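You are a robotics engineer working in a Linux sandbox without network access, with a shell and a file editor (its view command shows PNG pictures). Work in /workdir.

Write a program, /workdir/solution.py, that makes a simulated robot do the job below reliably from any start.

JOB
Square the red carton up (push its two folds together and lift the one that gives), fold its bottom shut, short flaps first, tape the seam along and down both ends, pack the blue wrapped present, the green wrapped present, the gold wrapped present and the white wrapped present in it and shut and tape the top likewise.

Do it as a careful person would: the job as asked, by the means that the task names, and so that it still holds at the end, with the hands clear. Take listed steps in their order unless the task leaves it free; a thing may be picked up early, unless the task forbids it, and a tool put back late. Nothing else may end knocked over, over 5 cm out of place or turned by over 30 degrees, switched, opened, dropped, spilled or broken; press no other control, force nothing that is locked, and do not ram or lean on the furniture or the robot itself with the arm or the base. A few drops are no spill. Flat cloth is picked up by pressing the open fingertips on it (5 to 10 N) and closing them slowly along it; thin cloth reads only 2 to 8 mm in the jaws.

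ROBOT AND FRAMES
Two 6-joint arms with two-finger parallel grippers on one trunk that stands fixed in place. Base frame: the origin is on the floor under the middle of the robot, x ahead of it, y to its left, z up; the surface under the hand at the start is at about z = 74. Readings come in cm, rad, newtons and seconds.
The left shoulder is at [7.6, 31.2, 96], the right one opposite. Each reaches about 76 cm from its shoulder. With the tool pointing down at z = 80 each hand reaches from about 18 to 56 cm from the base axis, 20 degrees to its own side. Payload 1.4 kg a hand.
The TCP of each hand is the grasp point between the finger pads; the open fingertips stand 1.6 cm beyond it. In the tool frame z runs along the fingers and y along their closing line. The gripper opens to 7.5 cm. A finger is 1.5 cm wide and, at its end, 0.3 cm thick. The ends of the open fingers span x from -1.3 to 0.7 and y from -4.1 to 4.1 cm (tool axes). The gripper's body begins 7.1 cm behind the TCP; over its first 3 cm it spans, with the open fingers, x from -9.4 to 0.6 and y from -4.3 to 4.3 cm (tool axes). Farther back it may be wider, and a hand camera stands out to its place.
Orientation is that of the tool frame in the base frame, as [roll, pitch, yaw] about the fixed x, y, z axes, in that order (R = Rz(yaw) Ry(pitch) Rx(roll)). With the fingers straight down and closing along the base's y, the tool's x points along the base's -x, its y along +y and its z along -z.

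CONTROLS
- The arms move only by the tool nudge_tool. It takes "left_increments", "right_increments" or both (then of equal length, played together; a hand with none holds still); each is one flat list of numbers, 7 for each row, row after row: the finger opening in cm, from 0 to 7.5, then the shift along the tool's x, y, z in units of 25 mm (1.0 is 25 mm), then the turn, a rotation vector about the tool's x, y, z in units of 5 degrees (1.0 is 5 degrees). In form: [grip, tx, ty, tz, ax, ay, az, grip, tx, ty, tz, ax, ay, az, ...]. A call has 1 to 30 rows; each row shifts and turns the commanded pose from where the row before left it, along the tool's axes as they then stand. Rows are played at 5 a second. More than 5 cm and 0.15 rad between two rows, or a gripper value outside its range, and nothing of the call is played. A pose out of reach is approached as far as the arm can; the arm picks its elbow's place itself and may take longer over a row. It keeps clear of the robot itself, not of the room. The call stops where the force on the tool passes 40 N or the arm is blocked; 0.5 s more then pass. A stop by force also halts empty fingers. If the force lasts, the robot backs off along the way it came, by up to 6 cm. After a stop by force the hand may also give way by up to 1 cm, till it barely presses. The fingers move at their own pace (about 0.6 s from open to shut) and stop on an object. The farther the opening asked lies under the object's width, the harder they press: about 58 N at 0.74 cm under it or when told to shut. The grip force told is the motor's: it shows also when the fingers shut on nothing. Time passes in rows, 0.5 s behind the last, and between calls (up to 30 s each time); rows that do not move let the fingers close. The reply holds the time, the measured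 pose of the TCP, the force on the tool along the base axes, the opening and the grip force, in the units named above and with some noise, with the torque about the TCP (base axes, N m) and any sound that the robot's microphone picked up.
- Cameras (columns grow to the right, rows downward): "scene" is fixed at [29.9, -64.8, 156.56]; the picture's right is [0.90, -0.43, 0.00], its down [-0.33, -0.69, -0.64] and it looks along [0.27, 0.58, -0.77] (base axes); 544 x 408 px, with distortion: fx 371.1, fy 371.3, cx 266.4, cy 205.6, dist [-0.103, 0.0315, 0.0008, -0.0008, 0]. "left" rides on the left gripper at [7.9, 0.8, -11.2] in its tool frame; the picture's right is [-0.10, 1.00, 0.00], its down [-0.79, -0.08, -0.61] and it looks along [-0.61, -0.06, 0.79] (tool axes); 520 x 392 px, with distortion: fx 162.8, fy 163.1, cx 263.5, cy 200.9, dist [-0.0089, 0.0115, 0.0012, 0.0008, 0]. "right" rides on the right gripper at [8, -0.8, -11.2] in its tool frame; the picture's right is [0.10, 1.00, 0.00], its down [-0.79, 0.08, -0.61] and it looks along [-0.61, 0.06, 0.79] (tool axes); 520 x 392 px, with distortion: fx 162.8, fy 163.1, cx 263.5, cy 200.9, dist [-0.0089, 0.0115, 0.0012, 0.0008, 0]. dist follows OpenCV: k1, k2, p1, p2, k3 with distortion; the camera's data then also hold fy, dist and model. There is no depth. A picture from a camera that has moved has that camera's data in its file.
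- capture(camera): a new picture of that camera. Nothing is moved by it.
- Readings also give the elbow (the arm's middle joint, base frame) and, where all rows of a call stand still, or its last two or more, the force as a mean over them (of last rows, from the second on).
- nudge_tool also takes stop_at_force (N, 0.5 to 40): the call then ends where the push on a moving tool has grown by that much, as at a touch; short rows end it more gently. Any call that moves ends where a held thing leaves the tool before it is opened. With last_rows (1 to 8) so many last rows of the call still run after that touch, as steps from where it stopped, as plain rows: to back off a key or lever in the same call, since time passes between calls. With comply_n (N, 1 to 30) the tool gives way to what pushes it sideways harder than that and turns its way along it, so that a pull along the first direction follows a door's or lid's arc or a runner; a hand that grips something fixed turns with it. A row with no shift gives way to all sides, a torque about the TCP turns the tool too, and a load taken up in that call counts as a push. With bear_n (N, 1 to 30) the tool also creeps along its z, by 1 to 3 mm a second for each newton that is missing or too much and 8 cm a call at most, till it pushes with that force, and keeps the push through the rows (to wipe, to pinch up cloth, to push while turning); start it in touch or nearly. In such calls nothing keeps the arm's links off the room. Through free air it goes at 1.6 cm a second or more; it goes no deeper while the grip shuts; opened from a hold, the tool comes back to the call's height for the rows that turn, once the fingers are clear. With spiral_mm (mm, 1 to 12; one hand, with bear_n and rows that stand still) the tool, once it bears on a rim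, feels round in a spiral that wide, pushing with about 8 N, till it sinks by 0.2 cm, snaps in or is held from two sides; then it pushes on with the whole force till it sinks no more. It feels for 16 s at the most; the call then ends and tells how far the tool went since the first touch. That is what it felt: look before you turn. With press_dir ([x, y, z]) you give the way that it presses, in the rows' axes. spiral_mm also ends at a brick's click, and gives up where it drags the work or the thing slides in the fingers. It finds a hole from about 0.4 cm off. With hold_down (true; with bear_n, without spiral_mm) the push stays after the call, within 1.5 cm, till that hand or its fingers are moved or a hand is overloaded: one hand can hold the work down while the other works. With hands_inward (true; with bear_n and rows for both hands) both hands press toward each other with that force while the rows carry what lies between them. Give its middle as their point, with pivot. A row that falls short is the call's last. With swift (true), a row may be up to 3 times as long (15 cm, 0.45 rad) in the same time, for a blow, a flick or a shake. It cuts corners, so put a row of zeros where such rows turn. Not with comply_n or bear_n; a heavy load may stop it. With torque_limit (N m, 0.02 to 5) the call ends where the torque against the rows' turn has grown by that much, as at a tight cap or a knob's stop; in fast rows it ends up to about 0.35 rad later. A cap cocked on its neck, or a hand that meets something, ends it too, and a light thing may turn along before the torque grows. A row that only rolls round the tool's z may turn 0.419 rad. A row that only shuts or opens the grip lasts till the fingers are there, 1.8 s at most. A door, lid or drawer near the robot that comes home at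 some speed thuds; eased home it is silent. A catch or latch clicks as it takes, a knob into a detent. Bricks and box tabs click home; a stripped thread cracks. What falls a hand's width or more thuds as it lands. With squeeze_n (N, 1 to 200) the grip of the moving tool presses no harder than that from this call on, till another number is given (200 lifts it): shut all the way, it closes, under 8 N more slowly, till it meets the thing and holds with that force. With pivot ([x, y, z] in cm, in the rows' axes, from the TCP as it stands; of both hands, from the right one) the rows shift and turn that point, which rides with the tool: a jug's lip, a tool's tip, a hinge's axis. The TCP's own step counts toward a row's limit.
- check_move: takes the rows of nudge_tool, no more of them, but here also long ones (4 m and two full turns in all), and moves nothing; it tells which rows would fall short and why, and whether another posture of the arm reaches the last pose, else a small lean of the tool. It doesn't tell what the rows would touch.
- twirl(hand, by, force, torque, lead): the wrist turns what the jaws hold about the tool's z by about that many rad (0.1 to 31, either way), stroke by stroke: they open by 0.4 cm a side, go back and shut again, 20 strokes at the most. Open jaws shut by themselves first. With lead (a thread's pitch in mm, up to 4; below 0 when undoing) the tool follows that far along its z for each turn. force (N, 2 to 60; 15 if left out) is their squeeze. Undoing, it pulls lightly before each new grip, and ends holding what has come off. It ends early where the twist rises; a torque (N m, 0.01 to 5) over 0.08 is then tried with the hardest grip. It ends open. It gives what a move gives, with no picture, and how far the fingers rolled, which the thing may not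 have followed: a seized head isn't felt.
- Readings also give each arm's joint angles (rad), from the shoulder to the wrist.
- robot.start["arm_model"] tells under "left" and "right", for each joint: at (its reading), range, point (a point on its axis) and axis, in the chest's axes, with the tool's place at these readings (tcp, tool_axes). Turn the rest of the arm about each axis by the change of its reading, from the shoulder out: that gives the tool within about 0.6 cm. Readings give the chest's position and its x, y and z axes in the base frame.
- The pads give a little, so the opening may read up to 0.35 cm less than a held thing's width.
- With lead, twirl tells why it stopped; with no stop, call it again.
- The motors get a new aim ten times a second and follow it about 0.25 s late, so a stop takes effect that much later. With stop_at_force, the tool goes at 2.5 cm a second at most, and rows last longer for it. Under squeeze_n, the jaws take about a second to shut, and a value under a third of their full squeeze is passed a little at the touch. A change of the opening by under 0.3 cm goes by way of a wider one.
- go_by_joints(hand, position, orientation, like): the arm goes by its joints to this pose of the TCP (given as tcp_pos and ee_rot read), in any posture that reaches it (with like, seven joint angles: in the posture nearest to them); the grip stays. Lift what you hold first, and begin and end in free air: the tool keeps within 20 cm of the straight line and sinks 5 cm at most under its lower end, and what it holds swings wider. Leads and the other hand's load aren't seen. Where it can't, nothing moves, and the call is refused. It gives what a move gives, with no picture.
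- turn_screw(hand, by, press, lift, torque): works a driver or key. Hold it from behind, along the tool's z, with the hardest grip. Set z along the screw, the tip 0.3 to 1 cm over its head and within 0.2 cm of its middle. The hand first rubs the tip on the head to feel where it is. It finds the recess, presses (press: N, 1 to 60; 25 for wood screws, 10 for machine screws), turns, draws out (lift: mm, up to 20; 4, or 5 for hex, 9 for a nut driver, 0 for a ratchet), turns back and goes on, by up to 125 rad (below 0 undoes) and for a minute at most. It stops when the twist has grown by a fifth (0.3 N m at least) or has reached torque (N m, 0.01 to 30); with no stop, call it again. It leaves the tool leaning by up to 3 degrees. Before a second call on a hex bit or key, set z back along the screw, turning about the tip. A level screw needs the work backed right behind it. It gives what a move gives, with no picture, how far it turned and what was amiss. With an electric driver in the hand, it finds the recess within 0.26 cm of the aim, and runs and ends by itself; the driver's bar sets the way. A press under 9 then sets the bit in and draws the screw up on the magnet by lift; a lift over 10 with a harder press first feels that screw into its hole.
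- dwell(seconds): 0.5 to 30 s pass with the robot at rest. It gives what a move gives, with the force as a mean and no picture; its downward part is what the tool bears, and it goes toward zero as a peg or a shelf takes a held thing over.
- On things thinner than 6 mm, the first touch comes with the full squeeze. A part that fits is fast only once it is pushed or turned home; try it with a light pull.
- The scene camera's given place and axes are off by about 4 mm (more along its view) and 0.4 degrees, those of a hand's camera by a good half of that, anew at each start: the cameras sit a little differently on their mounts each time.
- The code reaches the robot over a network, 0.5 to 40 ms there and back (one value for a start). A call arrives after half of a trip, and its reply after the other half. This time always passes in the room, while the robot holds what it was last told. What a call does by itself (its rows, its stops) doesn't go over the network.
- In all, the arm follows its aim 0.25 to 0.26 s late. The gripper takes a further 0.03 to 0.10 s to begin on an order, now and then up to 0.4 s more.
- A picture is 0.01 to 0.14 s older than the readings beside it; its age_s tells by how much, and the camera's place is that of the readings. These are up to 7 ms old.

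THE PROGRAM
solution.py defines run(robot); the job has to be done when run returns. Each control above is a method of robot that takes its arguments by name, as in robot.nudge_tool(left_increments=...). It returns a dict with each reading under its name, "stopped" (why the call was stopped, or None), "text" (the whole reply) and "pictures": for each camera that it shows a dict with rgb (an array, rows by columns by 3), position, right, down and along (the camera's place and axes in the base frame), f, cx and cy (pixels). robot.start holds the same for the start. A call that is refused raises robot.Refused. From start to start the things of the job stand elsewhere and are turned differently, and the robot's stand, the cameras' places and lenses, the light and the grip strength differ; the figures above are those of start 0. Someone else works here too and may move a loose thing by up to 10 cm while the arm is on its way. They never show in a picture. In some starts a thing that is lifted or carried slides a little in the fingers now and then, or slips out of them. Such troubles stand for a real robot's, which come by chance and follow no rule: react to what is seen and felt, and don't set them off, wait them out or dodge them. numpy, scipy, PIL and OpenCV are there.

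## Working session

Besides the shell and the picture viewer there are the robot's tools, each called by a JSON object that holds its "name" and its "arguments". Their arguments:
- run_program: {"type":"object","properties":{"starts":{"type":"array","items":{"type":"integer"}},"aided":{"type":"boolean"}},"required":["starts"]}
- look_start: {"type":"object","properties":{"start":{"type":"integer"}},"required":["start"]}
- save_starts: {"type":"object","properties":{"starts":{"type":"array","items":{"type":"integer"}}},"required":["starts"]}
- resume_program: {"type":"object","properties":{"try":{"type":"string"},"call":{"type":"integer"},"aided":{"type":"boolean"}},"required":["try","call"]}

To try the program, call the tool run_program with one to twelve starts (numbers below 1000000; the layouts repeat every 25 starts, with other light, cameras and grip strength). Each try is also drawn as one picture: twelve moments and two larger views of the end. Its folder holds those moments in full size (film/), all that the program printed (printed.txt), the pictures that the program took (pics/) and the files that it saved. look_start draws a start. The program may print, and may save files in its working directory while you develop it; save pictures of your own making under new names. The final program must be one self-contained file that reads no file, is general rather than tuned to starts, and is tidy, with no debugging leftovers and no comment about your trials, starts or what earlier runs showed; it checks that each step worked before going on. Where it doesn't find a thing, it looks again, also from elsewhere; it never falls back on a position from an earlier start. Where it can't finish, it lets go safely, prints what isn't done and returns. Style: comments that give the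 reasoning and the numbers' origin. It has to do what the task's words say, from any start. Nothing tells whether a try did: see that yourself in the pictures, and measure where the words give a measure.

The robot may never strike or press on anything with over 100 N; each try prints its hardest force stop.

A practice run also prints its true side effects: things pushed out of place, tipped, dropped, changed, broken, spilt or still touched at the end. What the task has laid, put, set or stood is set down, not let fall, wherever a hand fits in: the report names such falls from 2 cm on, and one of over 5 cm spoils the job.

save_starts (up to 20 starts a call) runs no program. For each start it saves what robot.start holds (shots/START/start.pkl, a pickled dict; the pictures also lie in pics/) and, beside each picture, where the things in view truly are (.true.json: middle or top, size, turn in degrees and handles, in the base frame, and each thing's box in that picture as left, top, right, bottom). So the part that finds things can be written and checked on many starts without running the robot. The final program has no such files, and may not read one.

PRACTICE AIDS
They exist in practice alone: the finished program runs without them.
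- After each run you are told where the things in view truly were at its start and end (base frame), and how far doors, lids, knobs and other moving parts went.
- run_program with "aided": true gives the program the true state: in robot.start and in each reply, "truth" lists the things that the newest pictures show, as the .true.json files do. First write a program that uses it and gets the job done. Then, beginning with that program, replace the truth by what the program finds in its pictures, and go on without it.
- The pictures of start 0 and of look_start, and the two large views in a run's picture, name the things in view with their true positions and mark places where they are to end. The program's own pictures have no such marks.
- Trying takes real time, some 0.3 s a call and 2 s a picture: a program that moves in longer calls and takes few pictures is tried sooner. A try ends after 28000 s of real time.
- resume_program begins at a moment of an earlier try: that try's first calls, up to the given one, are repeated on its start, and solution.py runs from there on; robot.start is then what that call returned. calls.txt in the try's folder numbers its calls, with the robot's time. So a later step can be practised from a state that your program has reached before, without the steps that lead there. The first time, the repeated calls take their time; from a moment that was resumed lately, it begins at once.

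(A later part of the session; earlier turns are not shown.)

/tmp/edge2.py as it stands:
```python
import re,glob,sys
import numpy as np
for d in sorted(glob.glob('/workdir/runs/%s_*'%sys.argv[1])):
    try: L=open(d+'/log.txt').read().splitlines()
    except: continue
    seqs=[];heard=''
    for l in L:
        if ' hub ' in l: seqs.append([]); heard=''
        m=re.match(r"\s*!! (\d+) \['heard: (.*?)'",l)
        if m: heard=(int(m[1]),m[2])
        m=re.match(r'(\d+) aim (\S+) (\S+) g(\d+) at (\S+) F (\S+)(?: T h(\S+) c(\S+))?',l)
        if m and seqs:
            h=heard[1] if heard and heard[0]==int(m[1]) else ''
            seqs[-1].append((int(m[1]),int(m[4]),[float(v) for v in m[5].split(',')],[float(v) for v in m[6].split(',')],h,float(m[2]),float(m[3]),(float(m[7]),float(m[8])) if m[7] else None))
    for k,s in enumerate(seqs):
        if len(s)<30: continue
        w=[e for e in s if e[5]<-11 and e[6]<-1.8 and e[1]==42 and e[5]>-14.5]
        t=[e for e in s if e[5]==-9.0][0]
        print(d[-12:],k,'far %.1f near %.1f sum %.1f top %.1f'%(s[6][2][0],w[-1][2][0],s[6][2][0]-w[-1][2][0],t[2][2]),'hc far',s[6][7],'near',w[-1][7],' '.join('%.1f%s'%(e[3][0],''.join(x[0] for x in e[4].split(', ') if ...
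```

{"name": "run_program", "arguments": {"starts": [136,137,138,139,140,141,142,143,144,145,146,147], "aided": true}}

```text
start 136: the program ran to its end; ended at 1188 s after 676 calls; force stops 0; side effects: none; picture: runs/072_start136/film.png
truly, at the start (base frame, cm): red carton middle [42.9, -13.1, 74.2], turned -87.0 degrees; wrapped present middle [49.3, 5.9, 75.9], turned 151.0 degrees; red carton inside top [38.5, -13.3, 82.3], turned -87.0 degrees; wrapped present middle [36.0, 5.9, 76.0], turned 113.0 degrees; wrapped present middle [64.2, 1.6, 75.7], turned -135.0 degrees; wrapped present middle [57.0, 16.1, 76.0], turned -164.0 degrees; red carton front bottom flap middle [33.8, -13.6, 74.2], turned to 0.0 degrees (shut 90.0, open 0.0); red carton left bottom flap middle [34.1, -10.5, 74.8], turned to 0.0 degrees (shut 90.0, open 0.0); red carton left wall middle [42.8, -10.1, 74.8], turned to 2.0 degrees (shut 90.0, open 0.0); red carton back bottom flap middle [34.6, -29.5, 75.1], turned to 0.0 degrees (shut 90.0, open 0.0); red carton back wall middle [43.7, -29.1, 75.1], turned to 178.0 degrees (shut 90.0, open 0.0); red carton right bottom flap middle [35.2, -32.5, 74.5], turned to -0.0 degrees (shut 90.0, open 0.0); red carton right wall middle [43.9, -32.1, 74.5], turned to 2.0 degrees (shut 90.0, open 0.0); red carton left top flap middle [51.5, -9.7, 74.8], turned to 0.0 degrees (shut 90.0, open 0.0); red carton front top flap middle [52.1, -12.7, 74.2], turned to 0.0 degrees (shut 90.0, open 0.0); red carton back top flap middle [52.9, -28.6, 75.1], turned to 0.0 degrees (shut 90.0, open 0.0)
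truly, at the end (base frame, cm): red carton middle [39.5, -20.2, 79.2], turned 147.0 degrees; red carton front top flap middle [41.7, -16.8, 84.3], turned to 90.2 degrees (shut 90.0, open 0.0); red carton right top flap middle [38.0, -9.6, 83.9], turned to 90.0 degrees (shut 90.0, open 0.0); red carton right wall middle [34.6, -7.3, 79.2], turned to 90.3 degrees (shut 90.0, open 0.0); red carton back top flap middle [46.2, -9.9, 84.3], turned to 90.3 degrees (shut 90.0, open 0.0); red carton left top flap middle [50.0, -17.2, 83.9], turned to 90.0 degrees (shut 90.0, open 0.0); red carton back wall middle [48.4, -6.5, 79.2], turned to 89.7 degrees (shut 90.0, open 0.0); red carton left wall middle [53.4, -19.4, 79.2], turned to 90.3 degrees (shut 90.0, open 0.0); blue tape gun middle [57.8, -51.9, 76.9], turned 5.0 degrees
truly, parts that move: red carton front bottom flap turns from 90 (shut) to 0 (open) degrees: 0 at the start, -0.2 to 90.3 on the way, 90 at the end; red carton left bottom flap turns from 90 (shut) to 0 (open) degrees: 0 at the start, 0 to 123.7 on the way, 89.7 at the end; red carton left wall turns from 90 (shut) to 0 (open) degrees: 2 at the start, 2 to 135 on the way, 90.3 at the end; red carton back bottom flap turns from 90 (shut) to 0 (open) degrees: 0 at the start, -0.5 to 90.3 on the way, 90 at the end; red carton back wall turns from 90 (shut) to 0 (open) degrees: 178 at the start, 45 to 178 on the way, 89.7 at the end; red carton right bottom flap turns from 90 (shut) to 0 (open) degrees: -0 at the start, -0 to 134.6 on the way, 89.7 at the end; red carton right wall turns from 90 (shut) to 0 (open) degrees: 2 at the start, 2 to 135 on the way, 90.3 at the end; red carton left top flap turns from 90 (shut) to 0 (open) degrees: 0 at the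 start, -0.1 to 125.5 on the way, 90 at the end

start 137: the program ran to its end; ended at 1152 s after 644 calls; force stops 0; side effects: none; picture: runs/072_start137/film.png
truly, at the start (base frame, cm): red carton middle [36.0, -20.7, 74.2], turned 33.0 degrees; wrapped present middle [27.4, 4.7, 75.9], turned -28.0 degrees; red carton inside top [38.4, -24.5, 82.3], turned 33.0 degrees; wrapped present middle [27.6, 16.2, 76.0], turned 33.0 degrees; wrapped present middle [53.2, 11.2, 75.7], turned -141.0 degrees; wrapped present middle [38.3, 16.3, 76.0], turned -89.0 degrees; red carton left wall middle [33.5, -22.4, 74.8], turned to 2.0 degrees (shut 90.0, open 0.0); red carton left bottom flap middle [38.2, -29.7, 74.8], turned to 0.0 degrees (shut 90.0, open 0.0); red carton left top flap middle [28.7, -15.1, 74.8], turned to 0.0 degrees (shut 90.0, open 0.0); red carton front bottom flap middle [41.0, -28.4, 74.2], turned to 0.0 degrees (shut 90.0, open 0.0); red carton front top flap middle [31.0, -13.1, 74.2], turned to 0.0 degrees (shut 90.0, open 0.0); red carton back top flap middle [44.3, -4.3, 75.1], turned to 0.0 degrees (shut 90.0, open 0.0); red carton back wall middle [49.4, -12.0, 75.1], turned to 178.0 degrees (shut 90.0, open 0.0); red carton back bottom flap middle [54.4, -19.6, 75.1], turned to 0.0 degrees (shut 90.0, open 0.0); blue tape gun middle [49.2, -49.2, 76.9], turned 32.0 degrees
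truly, at the end (base frame, cm): red carton middle [38.9, -18.9, 79.2], turned 149.0 degrees; red carton right top flap middle [37.1, -8.3, 83.9], turned to 89.9 degrees (shut 90.0, open 0.0); red carton front top flap middle [41.1, -15.4, 84.3], turned to 90.2 degrees (shut 90.0, open 0.0); red carton right wall middle [33.7, -6.1, 79.2], turned to 90.3 degrees (shut 90.0, open 0.0); red carton back top flap middle [45.4, -8.4, 84.3], turned to 90.2 degrees (shut 90.0, open 0.0); red carton left top flap middle [49.3, -15.6, 83.9], turned to 89.9 degrees (shut 90.0, open 0.0); blue tape gun middle [48.9, -47.8, 76.9], turned 32.0 degrees; red carton back wall middle [47.5, -4.9, 79.2], turned to 89.7 degrees (shut 90.0, open 0.0); red carton left wall middle [52.8, -17.7, 79.2], turned to 90.3 degrees (shut 90.0, open 0.0)
truly, parts that move: red carton left wall turns from 90 (shut) to 0 (open) degrees: 2 at the start, 2 to 135 on the way, 90.3 at the end; red carton left bottom flap turns from 90 (shut) to 0 (open) degrees: 0 at the start, 0 to 127 on the way, 89.7 at the end; red carton left top flap turns from 90 (shut) to 0 (open) degrees: 0 at the start, 0 to 124.3 on the way, 89.9 at the end; red carton front bottom flap turns from 90 (shut) to 0 (open) degrees: 0 at the start, -0.2 to 90.3 on the way, 90 at the end; red carton front top flap turns from 90 (shut) to 0 (open) degrees: 0 at the start, -1.3 to 90.3 on the way, 90.2 at the end; red carton back top flap turns from 90 (shut) to 0 (open) degrees: 0 at the start, -1.2 to 90.3 on the way, 90.2 at the end; red carton back wall turns from 90 (shut) to 0 (open) degrees: 178 at the start, 45 to 178 on the way, 89.7 at the end; red carton back bottom flap turns from 90 (shut) to 0 (open) degrees: 0 at the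 start, -0.7 to 90.3 on the way, 90 at the end

start 138: the program ran to its end; ended at 1024 s after 624 calls; force stops 0; side effects: none; picture: runs/072_start138/film.png
truly, at the start (base frame, cm): red carton middle [46.7, -13.4, 74.2], turned -84.0 degrees; wrapped present middle [41.9, 3.3, 75.9], turned -7.0 degrees; red carton inside top [42.3, -13.9, 82.3], turned -84.0 degrees; wrapped present middle [38.7, 16.1, 76.0], turned 124.0 degrees; wrapped present middle [63.2, 6.8, 75.7], turned -67.0 degrees; wrapped present middle [53.8, 6.9, 76.0], turned -3.0 degrees; red carton back bottom flap middle [39.4, -30.3, 75.1], turned to 0.0 degrees (shut 90.0, open 0.0); red carton front bottom flap middle [37.7, -14.4, 74.2], turned to 0.0 degrees (shut 90.0, open 0.0); red carton left bottom flap middle [37.7, -11.4, 74.8], turned to 0.0 degrees (shut 90.0, open 0.0); red carton back wall middle [48.5, -29.3, 75.1], turned to 178.0 degrees (shut 90.0, open 0.0); red carton left wall middle [46.4, -10.4, 74.8], turned to 2.0 degrees (shut 90.0, open 0.0); red carton back top flap middle [57.5, -28.4, 75.1], turned to 0.0 degrees (shut 90.0, open 0.0); red carton left top flap middle [55.1, -9.5, 74.8], turned to 0.0 degrees (shut 90.0, open 0.0); red carton front top flap middle [55.8, -12.5, 74.2], turned to 0.0 degrees (shut 90.0, open 0.0); kettle switch middle [68.8, 51.3, 85.8], turned to 0.0 degrees (shut 0.0, open 14.0); mug middle [65.5, 75.0, 86.7], turned -150.0 degrees
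truly, at the end (base frame, cm): red carton middle [44.0, -20.2, 79.2], turned -164.0 degrees; wrapped present middle [38.0, -17.1, 76.7], turned -166.0 degrees; wrapped present middle [53.8, 6.6, 76.0], turned -1.0 degrees; red carton back top flap middle [39.5, -4.5, 88.4], turned to 0.1 degrees (shut 90.0, open 0.0); red carton left top flap middle [52.5, -9.3, 88.0], turned to 0.1 degrees (shut 90.0, open 0.0); red carton back wall middle [39.5, -4.5, 79.2], turned to 90.0 degrees (shut 90.0, open 0.0); red carton left wall middle [52.5, -9.3, 79.2], turned to 90.0 degrees (shut 90.0, open 0.0); red carton front top flap middle [44.0, -20.2, 88.4], turned to -0.2 degrees (shut 90.0, open 0.0); red carton right top flap middle [31.0, -15.4, 88.0], turned to 0.0 degrees (shut 90.0, open 0.0); red carton left bottom flap middle [48.6, -10.4, 74.5], turned to 89.8 degrees (shut 90.0, open 0.0); red carton right wall middle [31.0, -15.4, 79.2], turned to 90.0 degrees (shut 90.0, open 0.0); carton leaflet middle [83.4, -9.6, 87.3], turned -78.0 degrees
truly, parts that move: red carton back bottom flap turns from 90 (shut) to 0 (open) degrees: 0 at the start, -0.1 to 90.3 on the way, 90 at the end; red carton front bottom flap turns from 90 (shut) to 0 (open) degrees: 0 at the start, 0 to 90.3 on the way, 90 at the end; red carton left bottom flap turns from 90 (shut) to 0 (open) degrees: 0 at the start, 0 to 129 on the way, 89.8 at the end; red carton back wall turns from 90 (shut) to 0 (open) degrees: 178 at the start, 45 to 178 on the way, 90 at the end; red carton left wall turns from 90 (shut) to 0 (open) degrees: 2 at the start, 2 to 135 on the way, 90 at the end; red carton back top flap turns from 90 (shut) to 0 (open) degrees: 0 at the start, -0.7 to 6.5 on the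 way, 0.1 at the end; red carton left top flap turns from 90 (shut) to 0 (open) degrees: 0 at the start, 0 to 0.1 on the way, 0.1 at the end; red carton front top flap turns from 90 (shut) to 0 (open) degrees: 0 at the start, -0.5 to 8.1 on the way, -0.2 at the end

start 139: the program ran to its end; ended at 1119 s after 623 calls; force stops 0; side effects: none; picture: runs/072_start139/film.png
truly, at the start (base frame, cm): red carton middle [46.6, -11.7, 74.2], turned -80.0 degrees; wrapped present middle [51.8, 6.0, 75.9], turned 13.0 degrees; red carton inside top [42.2, -12.5, 82.3], turned -80.0 degrees; wrapped present middle [40.5, 14.1, 76.0], turned 101.0 degrees; wrapped present middle [65.4, 8.8, 75.7], turned 51.0 degrees; wrapped present middle [50.2, 15.1, 76.0], turned 168.0 degrees; red carton left bottom flap middle [37.5, -10.3, 74.8], turned to 0.0 degrees (shut 90.0, open 0.0); red carton front bottom flap middle [37.6, -13.3, 74.2], turned to 0.0 degrees (shut 90.0, open 0.0); red carton left wall middle [46.1, -8.7, 74.8], turned to 2.0 degrees (shut 90.0, open 0.0); red carton back bottom flap middle [40.5, -29.1, 75.1], turned to 0.0 degrees (shut 90.0, open 0.0); red carton back wall middle [49.5, -27.4, 75.1], turned to 178.0 degrees (shut 90.0, open 0.0); red carton left top flap middle [54.7, -7.2, 74.8], turned to 0.0 degrees (shut 90.0, open 0.0); red carton front top flap middle [55.6, -10.1, 74.2], turned to 0.0 degrees (shut 90.0, open 0.0); red carton back top flap middle [58.5, -25.8, 75.1], turned to 0.0 degrees (shut 90.0, open 0.0)
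truly, at the end (base frame, cm): red carton middle [39.6, -19.6, 79.2], turned 146.0 degrees; red carton right top flap middle [38.1, -8.7, 83.9], turned to 89.9 degrees (shut 90.0, open 0.0); red carton front top flap middle [41.8, -16.2, 84.3], turned to 90.2 degrees (shut 90.0, open 0.0); red carton right wall middle [34.6, -6.5, 79.2], turned to 88.8 degrees (shut 90.0, open 0.0); red carton back top flap middle [46.1, -9.1, 84.3], turned to 90.2 degrees (shut 90.0, open 0.0); red carton left top flap middle [49.8, -16.6, 83.9], turned to 89.9 degrees (shut 90.0, open 0.0); red carton back wall middle [48.3, -5.7, 79.2], turned to 91.2 degrees (shut 90.0, open 0.0)
truly, parts that move: red carton left bottom flap turns from 90 (shut) to 0 (open) degrees: 0 at the start, 0 to 125.6 on the way, 89.7 at the end; red carton front bottom flap turns from 90 (shut) to 0 (open) degrees: 0 at the start, -0.2 to 90.3 on the way, 90 at the end; red carton left wall turns from 90 (shut) to 0 (open) degrees: 2 at the start, 2 to 135 on the way, 88.8 at the end; red carton back bottom flap turns from 90 (shut) to 0 (open) degrees: 0 at the start, 0 to 90.3 on the way, 90 at the end; red carton back wall turns from 90 (shut) to 0 (open) degrees: 178 at the start, 45 to 178 on the way, 91.2 at the end; red carton left top flap turns from 90 (shut) to 0 (open) degrees: 0 at the start, 0 to 119.1 on the way, 89.9 at the end; red carton front top flap turns from 90 (shut) to 0 (open) degrees: 0 at the start, -1.6 to 90.3 on the way, 90.2 at the end; red carton back top flap turns from 90 (shut) to 0 (open) degrees: 0 at the start, -1.5 to 90.3 on the way, 90.2 at the end

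start 140: the program ran to its end; ended at 1159 s after 644 calls; force stops 0; side effects: none; picture: runs/072_start140/film.png
truly, at the start (base frame, cm): red carton middle [49.1, -12.4, 74.2], turned -60.0 degrees; wrapped present middle [41.6, 8.8, 75.9], turned 8.0 degrees; red carton inside top [45.3, -14.6, 82.3], turned -60.0 degrees; wrapped present middle [43.8, 22.1, 76.0], turned -104.0 degrees; wrapped present middle [60.8, 7.9, 75.7], turned -29.0 degrees; wrapped present middle [55.0, 22.3, 76.0], turned -38.0 degrees; red carton left bottom flap middle [40.0, -14.1, 74.8], turned to 0.0 degrees (shut 90.0, open 0.0); red carton front bottom flap middle [41.2, -16.9, 74.2], turned to 0.0 degrees (shut 90.0, open 0.0); red carton left wall middle [47.6, -9.7, 74.8], turned to 2.0 degrees (shut 90.0, open 0.0); red carton back bottom flap middle [49.1, -30.8, 75.1], turned to 0.0 degrees (shut 90.0, open 0.0); red carton left top flap middle [55.2, -5.4, 74.8], turned to 0.0 degrees (shut 90.0, open 0.0); red carton front top flap middle [57.1, -7.8, 74.2], turned to 0.0 degrees (shut 90.0, open 0.0); red carton back wall middle [57.1, -26.2, 75.1], turned to 178.0 degrees (shut 90.0, open 0.0); red carton back top flap middle [65.0, -21.7, 75.1], turned to 0.0 degrees (shut 90.0, open 0.0)
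truly, at the end (base frame, cm): red carton middle [39.8, -19.3, 79.2], turned 146.0 degrees; red carton right top flap middle [38.4, -8.6, 83.9], turned to 89.9 degrees (shut 90.0, open 0.0); red carton front top flap middle [42.0, -15.9, 84.3], turned to 90.2 degrees (shut 90.0, open 0.0); red carton right wall middle [35.1, -6.3, 79.2], turned to 90.5 degrees (shut 90.0, open 0.0); red carton back top flap middle [46.7, -9.2, 84.3], turned to 90.2 degrees (shut 90.0, open 0.0); red carton left top flap middle [50.3, -16.4, 83.9], turned to 89.9 degrees (shut 90.0, open 0.0); red carton back wall middle [49.0, -5.8, 79.2], turned to 89.5 degrees (shut 90.0, open 0.0); red carton left wall middle [53.7, -18.7, 79.2], turned to 90.5 degrees (shut 90.0, open 0.0)
truly, parts that move: red carton left bottom flap turns from 90 (shut) to 0 (open) degrees: 0 at the start, 0 to 126.5 on the way, 89.7 at the end; red carton front bottom flap turns from 90 (shut) to 0 (open) degrees: 0 at the start, -0.7 to 90.3 on the way, 90 at the end; red carton left wall turns from 90 (shut) to 0 (open) degrees: 2 at the start, 2 to 135 on the way, 90.5 at the end; red carton back bottom flap turns from 90 (shut) to 0 (open) degrees: 0 at the start, -0.3 to 90.3 on the way, 90 at the end; red carton left top flap turns from 90 (shut) to 0 (open) degrees: 0 at the start, 0 to 120.1 on the way, 89.9 at the end; red carton front top flap turns from 90 (shut) to 0 (open) degrees: 0 at the start, -1.2 to 90.3 on the way, 90.2 at the end; red carton back wall turns from 90 (shut) to 0 (open) degrees: 178 at the start, 45 to 178 on the way, 89.5 at the end; red carton back top flap turns from 90 (shut) to 0 (open) degrees: 0 at the start, -0.9 to 90.3 on the way, 90.2 at the end

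start 141: the program ran to its end; ended at 1161 s after 654 calls; force stops 0; side effects: none; picture: runs/072_start141/film.png
truly, at the start (base frame, cm): red carton middle [42.6, -20.2, 74.2], turned -78.0 degrees; wrapped present middle [54.4, 5.1, 75.9], turned -161.0 degrees; red carton inside top [38.2, -21.1, 82.3], turned -78.0 degrees; wrapped present middle [37.9, 6.1, 76.0], turned -178.0 degrees; wrapped present middle [51.2, 18.7, 75.7], turned 105.0 degrees; wrapped present middle [62.4, 15.8, 76.0], turned -123.0 degrees; red carton left bottom flap middle [33.4, -19.1, 74.8], turned to 0.0 degrees (shut 90.0, open 0.0); red carton front bottom flap middle [33.7, -22.1, 74.2], turned to 0.0 degrees (shut 90.0, open 0.0); red carton left wall middle [42.0, -17.3, 74.8], turned to 2.0 degrees (shut 90.0, open 0.0); red carton back bottom flap middle [37.0, -37.8, 75.1], turned to 0.0 degrees (shut 90.0, open 0.0); red carton left top flap middle [50.5, -15.4, 74.8], turned to 0.0 degrees (shut 90.0, open 0.0); red carton front top flap middle [51.5, -18.3, 74.2], turned to 0.0 degrees (shut 90.0, open 0.0); red carton back wall middle [45.9, -35.8, 75.1], turned to 178.0 degrees (shut 90.0, open 0.0); red carton back top flap middle [54.9, -33.9, 75.1], turned to 0.0 degrees (shut 90.0, open 0.0); kettle switch middle [68.8, 51.3, 85.8], turned to 0.0 degrees (shut 0.0, open 14.0)
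truly, at the end (base frame, cm): red carton middle [37.9, -20.2, 79.2], turned 146.0 degrees; red carton right top flap middle [36.5, -9.4, 83.9], turned to 90.0 degrees (shut 90.0, open 0.0); red carton front top flap middle [40.2, -16.9, 84.3], turned to 90.2 degrees (shut 90.0, open 0.0); red carton right wall middle [33.1, -7.1, 79.2], turned to 89.3 degrees (shut 90.0, open 0.0); red carton back top flap middle [44.6, -9.9, 84.3], turned to 90.3 degrees (shut 90.0, open 0.0); red carton left top flap middle [48.3, -17.4, 83.9], turned to 90.0 degrees (shut 90.0, open 0.0); red carton back wall middle [46.9, -6.6, 79.2], turned to 90.7 degrees (shut 90.0, open 0.0)
truly, parts that move: red carton left bottom flap turns from 90 (shut) to 0 (open) degrees: 0 at the start, 0 to 122.8 on the way, 89.7 at the end; red carton front bottom flap turns from 90 (shut) to 0 (open) degrees: 0 at the start, -1 to 90.3 on the way, 90 at the end; red carton left wall turns from 90 (shut) to 0 (open) degrees: 2 at the start, 2 to 135 on the way, 89.3 at the end; red carton back bottom flap turns from 90 (shut) to 0 (open) degrees: 0 at the start, 0 to 90.3 on the way, 90 at the end; red carton left top flap turns from 90 (shut) to 0 (open) degrees: 0 at the start, 0 to 124.5 on the way, 90 at the end; red carton front top flap turns from 90 (shut) to 0 (open) degrees: 0 at the start, -1.5 to 90.3 on the way, 90.2 at the end; red carton back wall turns from 90 (shut) to 0 (open) degrees: 178 at the start, 45 to 178 on the way, 90.7 at the end; red carton back top flap turns from 90 (shut) to 0 (open) degrees: 0 at the start, -0.9 to 90.3 on the way, 90.3 at the end

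start 142: the program ran to its end; ended at 471 s after 262 calls; force stops 1, the hardest at 56 N; side effects: present blue on the floor; present green on the floor; present gold on the floor; present white on the floor; picture: runs/072_start142/film.png
truly, at the start (base frame, cm): red carton middle [50.1, -16.0, 74.2], turned -87.0 degrees; wrapped present middle [50.5, 9.4, 75.9], turned 167.0 degrees; red carton inside top [45.6, -16.3, 82.3], turned -87.0 degrees; wrapped present middle [38.5, 12.7, 76.0], turned 81.0 degrees; wrapped present middle [67.4, -5.3, 75.7], turned 79.0 degrees; wrapped present middle [66.3, 7.3, 76.0], turned -107.0 degrees; red carton left bottom flap middle [41.2, -13.5, 74.8], turned to 0.0 degrees (shut 90.0, open 0.0); red carton front bottom flap middle [41.0, -16.5, 74.2], turned to 0.0 degrees (shut 90.0, open 0.0); red carton back bottom flap middle [41.8, -32.5, 75.1], turned to 0.0 degrees (shut 90.0, open 0.0); red carton left wall middle [49.9, -13.0, 74.8], turned to 2.0 degrees (shut 90.0, open 0.0); red carton back wall middle [51.0, -32.0, 75.1], turned to 178.0 degrees (shut 90.0, open 0.0); red carton left top flap middle [58.6, -12.5, 74.8], turned to 0.0 degrees (shut 90.0, open 0.0); red carton front top flap middle [59.2, -15.5, 74.2], turned to 0.0 degrees (shut 90.0, open 0.0); red carton back top flap middle [60.1, -31.5, 75.1], turned to 0.0 degrees (shut 90.0, open 0.0)
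truly, at the end (base frame, cm): red carton middle [51.7, 26.7, 74.2], turned -102.0 degrees; wrapped present middle [43.3, 22.5, 1.9], turned 38.0 degrees; red carton inside top [47.3, 27.6, 82.3], turned -102.0 degrees; wrapped present middle [30.4, 26.8, 2.7], turned -119.0 degrees; wrapped present middle [39.7, 39.6, 1.7], turned 100.0 degrees; wrapped present middle [63.5, 16.2, 2.7], turned 23.0 degrees; red carton back bottom flap middle [40.1, 16.1, 84.2], turned to 0.0 degrees (shut 90.0, open 0.0); red carton back wall middle [49.0, 14.2, 84.2], turned to 143.2 degrees (shut 90.0, open 0.0); red carton right bottom flap middle [39.5, 11.4, 79.0], turned to -0.0 degrees (shut 90.0, open 0.0); blue tape gun middle [59.0, -52.0, 76.9], turned 48.0 degrees; red carton right wall middle [48.0, 9.5, 79.0], turned to 36.8 degrees (shut 90.0, open 0.0); red carton back top flap middle [57.9, 12.2, 84.2], turned to 0.0 degrees (shut 90.0, open 0.0); red carton left bottom flap middle [44.1, 33.1, 79.3], turned to 0.5 degrees (shut 90.0, open 0.0); red carton right top flap middle [56.6, 7.7, 79.0], turned to 0.0 degrees (shut 90.0, open 0.0); red carton front bottom flap middle [42.8, 28.6, 74.2], turned to 0.2 degrees (shut 90.0, open 0.0); red carton left wall middle [52.7, 31.3, 79.3], turned to 36.8 degrees (shut 90.0, open 0.0)
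truly, parts that move: red carton left bottom flap turns from 90 (shut) to 0 (open) degrees: 0 at the start, 0 to 0.5 on the way, 0.5 at the end; red carton front bottom flap turns from 90 (shut) to 0 (open) degrees: 0 at the start, 0 to 0.3 on the way, 0.2 at the end; red carton back bottom flap turns from 90 (shut) to 0 (open) degrees: 0 at the start, 0 to 0 on the way, 0 at the end; red carton left wall turns from 90 (shut) to 0 (open) degrees: 2 at the start, 2 to 135 on the way, 36.8 at the end; red carton back wall turns from 90 (shut) to 0 (open) degrees: 178 at the start, 45 to 178 on the way, 143.2 at the end; red carton left top flap turns from 90 (shut) to 0 (open) degrees: 0 at the start, 0 to 1.2 on the way, 1.2 at the end; red carton front top flap turns from 90 (shut) to 0 (open) degrees: 0 at the start, 0 to 0.2 on the way, 0.1 at the end; red carton back top flap turns from 90 (shut) to 0 (open) degrees: 0 at the start, 0 to 0 on the way, 0 at the end

start 143: the program ran to its end; ended at 1287 s after 739 calls; force stops 0; side effects: none; picture: runs/072_start143/film.png
truly, at the start (base frame, cm): wrapped present middle [46.5, 0.2, 75.9], turned 167.0 degrees; red carton inside top [47.6, -16.6, 82.3], turned -89.0 degrees; wrapped present middle [41.8, 10.9, 76.0], turned 105.0 degrees; wrapped present middle [59.2, 1.1, 75.7], turned 3.0 degrees; wrapped present middle [59.9, 11.8, 76.0], turned -140.0 degrees; red carton front bottom flap middle [42.9, -16.7, 74.2], turned to 0.0 degrees (shut 90.0, open 0.0); red carton left bottom flap middle [43.2, -13.7, 74.8], turned to 0.0 degrees (shut 90.0, open 0.0); red carton back bottom flap middle [43.2, -32.7, 75.1], turned to 0.0 degrees (shut 90.0, open 0.0); red carton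 left wall middle [52.0, -13.5, 74.8], turned to 2.0 degrees (shut 90.0, open 0.0); red carton back wall middle [52.4, -32.5, 75.1], turned to 178.0 degrees (shut 90.0, open 0.0); red carton left top flap middle [60.7, -13.4, 74.8], turned to 0.0 degrees (shut 90.0, open 0.0); red carton front top flap middle [61.2, -16.4, 74.2], turned to 0.0 degrees (shut 90.0, open 0.0); red carton back top flap middle [61.5, -32.3, 75.1], turned to 0.0 degrees (shut 90.0, open 0.0); kettle switch middle [73.8, 46.3, 85.8], turned to 0.0 degrees (shut 0.0, open 14.0); blue tape gun middle [54.0, -56.5, 76.9], turned 6.0 degrees; mug middle [70.5, 70.0, 86.7], turned -150.0 degrees
truly, at the end (base frame, cm): red carton middle [38.9, -20.1, 79.2], turned 147.0 degrees; red carton front top flap middle [41.1, -16.7, 84.3], turned to 90.2 degrees (shut 90.0, open 0.0); red carton right top flap middle [37.4, -9.5, 83.9], turned to 90.0 degrees (shut 90.0, open 0.0); red carton right wall middle [34.0, -7.2, 79.2], turned to 90.4 degrees (shut 90.0, open 0.0); red carton back top flap middle [45.7, -9.9, 84.3], turned to 90.2 degrees (shut 90.0, open 0.0); red carton left top flap middle [49.4, -17.2, 83.9], turned to 90.0 degrees (shut 90.0, open 0.0); red carton back wall middle [47.9, -6.5, 79.2], turned to 89.6 degrees (shut 90.0, open 0.0); blue tape gun middle [53.4, -55.9, 76.9], turned 6.0 degrees
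truly, parts that move: red carton front bottom flap turns from 90 (shut) to 0 (open) degrees: 0 at the start, 0 to 90.3 on the way, 90 at the end; red carton left bottom flap turns from 90 (shut) to 0 (open) degrees: 0 at the start, 0 to 119.8 on the way, 89.7 at the end; red carton back bottom flap turns from 90 (shut) to 0 (open) degrees: 0 at the start, 0 to 90.3 on the way, 90 at the end; red carton left wall turns from 90 (shut) to 0 (open) degrees: 2 at the start, 2 to 135 on the way, 90.4 at the end; red carton back wall turns from 90 (shut) to 0 (open) degrees: 178 at the start, 45 to 178 on the way, 89.6 at the end; red carton left top flap turns from 90 (shut) to 0 (open) degrees: 0 at the start, -1 to 118.5 on the way, 90 at the end; red carton front top flap turns from 90 (shut) to 0 (open) degrees: 0 at the start, -1.9 to 90.3 on the way, 90.2 at the end; red carton back top flap turns from 90 (shut) to 0 (open) degrees: 0 at the start, -1.3 to 90.3 on the way, 90.2 at the end

start 144: the program ran to its end; ended at 1616 s after 946 calls; force stops 0; side effects: gift carton back top is still touched; gift gun is still touched; picture: runs/072_start144/film.png
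truly, at the start (base frame, cm): wrapped present middle [31.7, -6.1, 75.9], turned -2.0 degrees; red carton inside top [44.2, -23.0, 82.3], turned -98.0 degrees; wrapped present middle [34.2, 6.6, 76.0], turned 147.0 degrees; wrapped present middle [53.5, -5.9, 75.7], turned 152.0 degrees; wrapped present middle [58.6, 4.5, 76.0], turned 3.0 degrees; red carton left bottom flap middle [40.3, -19.5, 74.8], turned to 0.0 degrees (shut 90.0, open 0.0); red carton front bottom flap middle [39.5, -22.4, 74.2], turned to 0.0 degrees (shut 90.0, open 0.0); red carton left wall middle [49.0, -20.6, 74.8], turned to 2.0 degrees (shut 90.0, open 0.0); red carton back bottom flap middle [37.4, -38.2, 75.1], turned to 0.0 degrees (shut 90.0, open 0.0); red carton right bottom flap middle [37.4, -41.3, 74.5], turned to -0.0 degrees (shut 90.0, open 0.0); red carton back wall middle [46.5, -39.5, 75.1], turned to 178.0 degrees (shut 90.0, open 0.0); red carton left top flap middle [57.6, -21.8, 74.8], turned to 0.0 degrees (shut 90.0, open 0.0); red carton right wall middle [46.0, -42.5, 74.5], turned to 2.0 degrees (shut 90.0, open 0.0); red carton front top flap middle [57.6, -24.8, 74.2], turned to 0.0 degrees (shut 90.0, open 0.0)
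truly, at the end (base frame, cm): red carton middle [39.4, -22.4, 79.2], turned 146.0 degrees; red carton back top flap middle [46.5, -12.3, 84.3], turned to 90.3 degrees (shut 90.0, open 0.0); blue tape gun middle [28.6, -5.7, 96.2], turned -28.0 degrees; red carton right top flap middle [38.1, -11.8, 83.9], turned to 90.0 degrees (shut 90.0, open 0.0); red carton back wall middle [48.7, -8.9, 79.2], turned to 89.0 degrees (shut 90.0, open 0.0); red carton right wall middle [34.8, -9.5, 79.2], turned to 91.0 degrees (shut 90.0, open 0.0); red carton front top flap middle [41.7, -19.0, 84.4], turned to 88.9 degrees (shut 90.0, open 0.0); red carton left top flap middle [50.1, -19.6, 83.9], turned to 90.0 degrees (shut 90.0, open 0.0); red carton left wall middle [53.4, -21.9, 79.2], turned to 91.0 degrees (shut 90.0, open 0.0); carton leaflet middle [76.2, -26.6, 87.3], turned -94.0 degrees
truly, parts that move: red carton left bottom flap turns from 90 (shut) to 0 (open) degrees: 0 at the start, 0 to 124 on the way, 89.7 at the end; red carton front bottom flap turns from 90 (shut) to 0 (open) degrees: 0 at the start, -0.3 to 90.3 on the way, 90 at the end; red carton left wall turns from 90 (shut) to 0 (open) degrees: 2 at the start, 2 to 135 on the way, 91 at the end; red carton back bottom flap turns from 90 (shut) to 0 (open) degrees: 0 at the start, 0 to 90.3 on the way, 90 at the end; red carton right bottom flap turns from 90 (shut) to 0 (open) degrees: -0 at the start, -0 to 135.9 on the way, 89.7 at the end; red carton back wall turns from 90 (shut) to 0 (open) degrees: 178 at the start, 45 to 178 on the way, 89 at the end; red carton left top flap turns from 90 (shut) to 0 (open) degrees: 0 at the start, 0 to 124.9 on the way, 90 at the end; red carton right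 wall turns from 90 (shut) to 0 (open) degrees: 2 at the start, 2 to 135 on the way, 91 at the end

start 145: the program ran to its end; ended at 1040 s after 593 calls; force stops 0; side effects: none; picture: runs/072_start145/film.png
truly, at the start (base frame, cm): red carton middle [50.0, -25.4, 74.2], turned -82.0 degrees; wrapped present middle [36.3, -3.8, 75.9], turned -25.0 degrees; red carton inside top [45.6, -26.0, 82.3], turned -82.0 degrees; wrapped present middle [37.4, 7.4, 76.0], turned 32.0 degrees; wrapped present middle [48.6, 0.0, 75.7], turned 151.0 degrees; wrapped present middle [60.1, -0.9, 76.0], turned -8.0 degrees; red carton left bottom flap middle [40.9, -23.6, 74.8], turned to 0.0 degrees (shut 90.0, open 0.0); red carton front bottom flap middle [41.0, -26.6, 74.2], turned to 0.0 degrees (shut 90.0, open 0.0); red carton left wall middle [49.6, -22.4, 74.8], turned to 2.0 degrees (shut 90.0, open 0.0); red carton back bottom flap middle [43.1, -42.4, 75.1], turned to 0.0 degrees (shut 90.0, open 0.0); red carton back wall middle [52.2, -41.2, 75.1], turned to 178.0 degrees (shut 90.0, open 0.0); red carton left top flap middle [58.3, -21.2, 74.8], turned to 0.0 degrees (shut 90.0, open 0.0); kettle switch middle [63.8, 41.3, 85.8], turned to 0.0 degrees (shut 0.0, open 14.0); red carton front top flap middle [59.1, -24.1, 74.2], turned to 0.0 degrees (shut 90.0, open 0.0); red carton back top flap middle [61.2, -40.0, 75.1], turned to 0.0 degrees (shut 90.0, open 0.0); mug middle [60.5, 65.0, 86.7], turned -150.0 degrees
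truly, at the end (base frame, cm): red carton middle [38.5, -22.8, 79.2], turned 147.0 degrees; red carton front top flap middle [40.7, -19.3, 84.3], turned to 90.2 degrees (shut 90.0, open 0.0); red carton left top flap middle [49.0, -19.7, 83.9], turned to 89.9 degrees (shut 90.0, open 0.0); red carton right top flap middle [37.0, -12.1, 83.9], turned to 89.9 degrees (shut 90.0, open 0.0); red carton right wall middle [33.6, -9.9, 79.2], turned to 90.2 degrees (shut 90.0, open 0.0); red carton back top flap middle [45.2, -12.4, 84.3], turned to 90.2 degrees (shut 90.0, open 0.0); red carton back wall middle [47.4, -9.0, 79.2], turned to 89.8 degrees (shut 90.0, open 0.0)
truly, parts that move: red carton left bottom flap turns from 90 (shut) to 0 (open) degrees: 0 at the start, 0 to 121.4 on the way, 89.7 at the end; red carton front bottom flap turns from 90 (shut) to 0 (open) degrees: 0 at the start, -0.6 to 90.3 on the way, 90 at the end; red carton left wall turns from 90 (shut) to 0 (open) degrees: 2 at the start, 2 to 135 on the way, 90.2 at the end; red carton back bottom flap turns from 90 (shut) to 0 (open) degrees: 0 at the start, 0 to 90.3 on the way, 90 at the end; red carton back wall turns from 90 (shut) to 0 (open) degrees: 178 at the start, 45 to 178 on the way, 89.8 at the end; red carton left top flap turns from 90 (shut) to 0 (open) degrees: 0 at the start, 0 to 123.6 on the way, 89.9 at the end; kettle switch turns from 0 (shut) to 14 (open) degrees: 0 at the start, 0 to 0 on the way, 0 at the end; red carton front top flap turns from 90 (shut) to 0 (open) degrees: 0 at the start, -1 to 90.3 on the way, 90.2 at the end

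start 146: the program ran to its end; ended at 1100 s after 607 calls; force stops 0; side effects: none; picture: runs/072_start146/film.png
truly, at the start (base frame, cm): red carton middle [41.6, -10.3, 74.2], turned -83.0 degrees; wrapped present middle [34.5, 11.7, 75.9], turned 43.0 degrees; red carton inside top [37.2, -10.9, 82.3], turned -83.0 degrees; wrapped present middle [40.6, 25.3, 76.0], turned 15.0 degrees; wrapped present middle [54.5, 6.0, 75.7], turned -2.0 degrees; wrapped present middle [54.7, 18.6, 76.0], turned 50.0 degrees; red carton left bottom flap middle [32.5, -8.4, 74.8], turned to 0.0 degrees (shut 90.0, open 0.0); red carton front bottom flap middle [32.5, -11.5, 74.2], turned to 0.0 degrees (shut 90.0, open 0.0); red carton left wall middle [41.2, -7.3, 74.8], turned to 2.0 degrees (shut 90.0, open 0.0); red carton back bottom flap middle [34.5, -27.3, 75.1], turned to 0.0 degrees (shut 90.0, open 0.0); red carton back wall middle [43.6, -26.2, 75.1], turned to 178.0 degrees (shut 90.0, open 0.0); red carton left top flap middle [49.9, -6.3, 74.8], turned to 0.0 degrees (shut 90.0, open 0.0); red carton front top flap middle [50.6, -9.2, 74.2], turned to 0.0 degrees (shut 90.0, open 0.0); red carton back top flap middle [52.6, -25.1, 75.1], turned to 0.0 degrees (shut 90.0, open 0.0)
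truly, at the end (base frame, cm): red carton middle [38.4, -19.4, 79.2], turned 147.0 degrees; red carton right top flap middle [36.9, -8.7, 83.9], turned to 89.9 degrees (shut 90.0, open 0.0); red carton front top flap middle [40.6, -15.9, 84.3], turned to 90.2 degrees (shut 90.0, open 0.0); red carton right wall middle [33.5, -6.5, 79.2], turned to 90.5 degrees (shut 90.0, open 0.0); red carton back top flap middle [45.2, -9.1, 84.3], turned to 90.2 degrees (shut 90.0, open 0.0); red carton left top flap middle [48.9, -16.4, 83.9], turned to 89.9 degrees (shut 90.0, open 0.0); red carton back wall middle [47.4, -5.7, 79.2], turned to 89.5 degrees (shut 90.0, open 0.0); blue tape gun middle [55.6, -54.8, 76.9], turned 0.0 degrees
truly, parts that move: red carton left bottom flap turns from 90 (shut) to 0 (open) degrees: 0 at the start, 0 to 123.3 on the way, 89.7 at the end; red carton front bottom flap turns from 90 (shut) to 0 (open) degrees: 0 at the start, -0.3 to 90.3 on the way, 90 at the end; red carton left wall turns from 90 (shut) to 0 (open) degrees: 2 at the start, 2 to 135 on the way, 90.5 at the end; red carton back bottom flap turns from 90 (shut) to 0 (open) degrees: 0 at the start, -0.4 to 90.3 on the way, 90 at the end; red carton back wall turns from 90 (shut) to 0 (open) degrees: 178 at the start, 45 to 178 on the way, 89.5 at the end; red carton left top flap turns from 90 (shut) to 0 (open) degrees: 0 at the start, -0.2 to 123.9 on the way, 89.9 at the end; red carton front top flap turns from 90 (shut) to 0 (open) degrees: 0 at the start, -0.4 to 90.3 on the way, 90.2 at the end; red carton back top flap turns from 90 (shut) to 0 (open) degrees: 0 at the start, -1.7 to 90.3 on the way, 90.2 at the end

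start 147: the program ran to its end; ended at 1151 s after 638 calls; force stops 0; side effects: none; picture: runs/072_start147/film.png
truly, at the start (base frame, cm): red carton middle [49.8, -12.5, 74.2], turned -90.0 degrees; wrapped present middle [35.1, 5.3, 75.9], turned 116.0 degrees; red carton inside top [45.3, -12.5, 82.3], turned -90.0 degrees; wrapped present middle [43.5, 18.0, 76.0], turned 130.0 degrees; wrapped present middle [52.7, 20.1, 75.7], turned 98.0 degrees; wrapped present middle [62.0, 18.2, 76.0], turned -156.0 degrees; red carton left bottom flap middle [41.1, -9.5, 74.8], turned to 0.0 degrees (shut 90.0, open 0.0); red carton front bottom flap middle [40.7, -12.5, 74.2], turned to 0.0 degrees (shut 90.0, open 0.0); red carton left wall middle [49.8, -9.5, 74.8], turned to 2.0 degrees (shut 90.0, open 0.0); red carton back bottom flap middle [40.7, -28.5, 75.1], turned to 0.0 degrees (shut 90.0, open 0.0); red carton back wall middle [49.8, -28.5, 75.1], turned to 178.0 degrees (shut 90.0, open 0.0); red carton left top flap middle [58.5, -9.5, 74.8], turned to 0.0 degrees (shut 90.0, open 0.0); red carton front top flap middle [58.9, -12.5, 74.2], turned to 0.0 degrees (shut 90.0, open 0.0); kettle switch middle [68.8, 51.3, 85.8], turned to 0.0 degrees (shut 0.0, open 14.0); red carton back top flap middle [58.9, -28.5, 75.1], turned to 0.0 degrees (shut 90.0, open 0.0); mug middle [65.5, 75.0, 86.7], turned -150.0 degrees
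truly, at the end (base frame, cm): red carton middle [39.2, -19.8, 79.2], turned 147.0 degrees; red carton front top flap middle [41.4, -16.4, 84.3], turned to 90.1 degrees (shut 90.0, open 0.0); red carton right top flap middle [37.6, -9.1, 83.9], turned to 90.0 degrees (shut 90.0, open 0.0); red carton right wall middle [34.2, -6.9, 79.2], turned to 90.1 degrees (shut 90.0, open 0.0); red carton back top flap middle [45.9, -9.5, 84.3], turned to 90.2 degrees (shut 90.0, open 0.0); red carton left top flap middle [49.6, -16.8, 83.9], turned to 90.0 degrees (shut 90.0, open 0.0); red carton back wall middle [48.1, -6.1, 79.2], turned to 89.9 degrees (shut 90.0, open 0.0); blue tape gun middle [52.0, -55.3, 76.9], turned 9.0 degrees
truly, parts that move: red carton left bottom flap turns from 90 (shut) to 0 (open) degrees: 0 at the start, 0 to 127.2 on the way, 89.7 at the end; red carton front bottom flap turns from 90 (shut) to 0 (open) degrees: 0 at the start, -0.6 to 90.3 on the way, 90 at the end; red carton left wall turns from 90 (shut) to 0 (open) degrees: 2 at the start, 2 to 135 on the way, 90.1 at the end; red carton back bottom flap turns from 90 (shut) to 0 (open) degrees: 0 at the start, -0.8 to 90.3 on the way, 90 at the end; red carton back wall turns from 90 (shut) to 0 (open) degrees: 178 at the start, 45 to 178 on the way, 89.9 at the end; red carton left top flap turns from 90 (shut) to 0 (open) degrees: 0 at the start, -0.1 to 123.9 on the way, 90 at the end; red carton front top flap turns from 90 (shut) to 0 (open) degrees: 0 at the start, -0.8 to 90.3 on the way, 90.1 at the end; kettle switch turns from 0 (shut) to 14 (open) degrees: 0 at the start, 0 to 0 on the way, 0 at the end
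```

```bash
cd /workdir; grep -H RETRY runs/072_*/log.txt | cut -c15-200; for d in runs/072_*; do echo -n "$d "; tail -1 $d/log.txt | cut -c1-80; done; python3 /tmp/edge.py 072 | grep -c .; python3 /tmp/edge.py 072 | grep SNAP; python3 /tmp/edge2.py 072 | head -3
```

```text
136/log.txt:357 RETRY the green present has slipped from the hand ['pack2261', 'move_present2221', 'set_down993', 'travel410', 'play310'] T 41.9,-13.2,79.2/18 r90 bb90 fb90 lb90 rb90
136/log.txt:463 RETRY the hand missed the white present ['pack2261', 'move_present2216', 'take_present2049', 'grasp979'] T 42.4,-13.5,79.2/-164 r90 bb90 fb90 lb90
137/log.txt:46 RETRY the blue present cannot be reached ['clear_table2231', 'move_present2216', 'take_present2043', 'hold2036'] T 42.7,-16.4,74.7/33 r2 
138/log.txt:178 RETRY the tape does not stick to the far wall ['tape1956', 'run_tape1886'] T 40.8,-12.7,87.1/144 r- bb88 fb90 rb90
138/log.txt:336 RETRY the hand missed the blue present ['pack2263', 'take_present2049', 'grasp979'] T 41.0,-12.5,79.2/17 r90 fb90 lb90
138/log.txt:430 RETRY the gold present has slipped from the hand ['pack2261', 'move_present2221', 'set_down993', 'travel410', 'play310'] T 41.8,-12.3,79.2/-164 r90 bb90 fb90 lb90 rb90
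138/log.txt:491 RETRY the gold present cannot be reached ['pack2261', 'move_present2216', 'take_present2040', 'hold2036'] T 41.8,-12.3,79.2/-164 r90 bb90 lb90
138/log.txt:526 RETRY the gold present cannot be reached ['pack2263', 'take_present2040', 'hold2036'] T 41.8,-12.3,79.2/-164 r- 
138/log.txt:554 RETRY the gold present is not to be found ['pack2259', 'lay_open2210', 'pull_in2166', 'spy1059'] T 41.8,-12.3,79.2/-164 r90 lb90
138/log.txt:577 RETRY the gold present is not to be found ['pack2259', 'lay_open2210', 'pull_in2160', 'spy1059'] T 41.8,-12.3,79.2/-164 r90 lb90
138/log.txt:600 RETRY the gold present is not to be found ['pack2259', 'lay_open2210', 'pull_in2160', 'spy1059'] T 41.8,-12.3,79.2/-164 r90 lb90
138/log.txt:623 RETRY the gold present is not to be found ['pack2259', 'lay_open2210', 'pull_in2160', 'spy1059'] T 41.8,-12.3,79.2/-164 r90 lb90
139/log.txt:412 RETRY the white present has slipped from the hand ['pack2261', 'move_present2221', 'set_down993', 'travel410', 'play310'] T 44.8,-11.8,79.2/-165 r89 bb90 fb90 lb90
140/log.txt:34 RETRY the fingers slipped off the fold ['square1341', 'raise_fold1271'] T 47.6,-21.8,74.7/-88 r2 
141/log.txt:169 RETRY the carton is not as expected ['tape1956', 'run_tape1878', 'flatten1830', 'look933'] T 40.8,-13.0,87.1/144 r89 bb53 fb53 lb88 rb88
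141/log.txt:197 RETRY the carton is not as expected ['tape1956', 'run_tape1878', 'flatten1830', 'look933'] T 40.8,-13.0,87.1/144 r89 bb53 fb53 lb88 rb88
142/log.txt:101 RETRY the gold present is not to be found ['clear_table2229', 'lay_open2210', 'pull_in2160', 'spy1059'] T 44.3,-29.2,74.7/-41 r2 
142/log.txt:175 RETRY the carton did not stay square ['square1355'] T 45.4,-15.9,79.3/-93 r38 
142/log.txt:194 RETRY the right hand cannot reach [50. 19. 90.] ['square1350', 'bend1322', 'move336', 'play299', 'row260'] T 50.3,19.8,78.2/-102 r28 
142/log.txt:207 RETRY the right hand cannot reach [50. 19. 90.] ['square1350', 'bend1322', 'move336', 'play299', 'row260'] T 50.4,20.4,79.2/-102 r37 
142/log.txt:220 RETRY the right hand cannot reach [50. 19. 90.] ['square1350', 'bend1322', 'move336', 'play299', 'row260'] T 50.4,20.4,79.2/-102 r37 
142/log.txt:234 RETRY the right hand cannot reach [50. 19. 90.] ['square1350', 'bend1322', 'move336', 'play299', 'row260'] T 50.2,20.0,78.5/-102 r31 
142/log.txt:247 RETRY the right hand cannot reach [50. 19. 90.] ['square1350', 'bend1322', 'move336', 'play299', 'row260'] T 50.4,20.4,79.2/-102 r37 
142/log.txt:261 RETRY the right hand cannot reach [50. 19. 90.] ['square1350', 'bend1322', 'move336', 'play299', 'row260'] T 50.4,20.4,79.2/-102 r37 
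143/log.txt:251 RETRY the tape broke ['tape1959'] T 43.6,-12.9,87.1/146 r- bb90 fb90 lb90 rb90
143/log.txt:409 RETRY the right hand cannot reach [57.  7. 81.] ['pack2259', 'lay_open2210', 'pull_in2161', 'travel398'] T 44.1,-12.3,79.2/16 r90 fb90 lb90 rb90
144/log.txt:168 RETRY the gun has slipped from the hand ['tape1955', 'lift_gun1706', 'shift279', 'move272', 'move336', 'play310'] T 40.5,-16.4,87.1/145 r89 bb53 fb53 lb88
144/log.txt:317 RETRY the blue present cannot be reached ['pack2263', 'take_present2043', 'hold2036'] T 40.8,-15.8,79.2/13 r91 fb90 lb90 rb90
144/log.txt:370 RETRY the green present was not lifted ['pack2263', 'take_present2053'] T 40.9,-16.2,79.2/13 r91 fb90 lb90
144/log.txt:371 RETRY the green present has slipped from the hand ['let_go2394', 'move336', 'play310'] T 40.9,-16.2,79.2/13 r91 fb90 lb90
144/log.txt:609 RETRY the roller does not run along the top ['tape1956', 'run_tape1903'] T 43.7,-15.5,79.2/147 r91 bt90 ft88 lt90 rt90
144/log.txt:651 RETRY the tape does not stick to the far wall ['tape1956', 'run_tape1886'] T 43.9,-15.6,79.2/147 r91 bt90 ft88 lt90 rt90
144/log.txt:713 RETRY the roller does not run along the top ['tape1956', 'run_tape1903'] T 43.9,-15.4,79.2/146 r91 bt90 ft88 lt90 rb90 rt90
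144/log.txt:762 RETRY the roller does not run along the top ['tape1956', 'run_tape1903'] T 44.0,-15.6,79.2/146 r91 bt90 ft89 lt90 rt90
144/log.txt:817 RETRY the roller does not run along the top ['tape1956', 'run_tape1903'] T 43.9,-15.6,79.2/147 r91 bt90 ft89 lt90 rt90
144/log.txt:880 RETRY the roller does not run along the top ['tape1956', 'run_tape1903'] T 44.0,-15.6,79.2/147 r91 bt90 ft89 lt90 rt90
144/log.txt:945 RETRY the roller does not run along the top ['tape1956', 'run_tape1903'] T 44.0,-15.6,79.2/146 r91 bt90 ft89 lt90 rt90
146/log.txt:360 RETRY the gold present cannot be reached ['pack2263', 'take_present2043', 'hold2036'] T 41.1,-13.3,79.2/-164 r90 bb90 lb90 rb90
147/log.txt:338 RETRY the hand missed the green present ['pack2263', 'take_present2049', 'grasp979'] T 41.8,-12.8,79.2/17 r90 fb90
runs/072_start136 == end 676 t1188
runs/072_start137 == end 644 t1152
runs/072_start138 TROUBLE the gold present is not to be found
runs/072_start139 == end 623 t1119
runs/072_start140 == end 644 t1159
runs/072_start141 == end 654 t1161
runs/072_start142 TROUBLE the right hand cannot reach [50. 19. 90.]
runs/072_start143 == end 739 t1287
runs/072_start144 TROUBLE the roller does not run along the top
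runs/072_start145 == end 593 t1040
runs/072_start146 == end 607 t1100
runs/072_start147 == end 638 t1151
25Traceback (most recent call last):
  File "/tmp/edge2.py", line 18, in <module>
    t=[e for e in s if e[5]==-9.0][0]
      ~~~~~~~~~~~~~~~~~~~~~~~~~~~~^^^
IndexError: list index out of range
```

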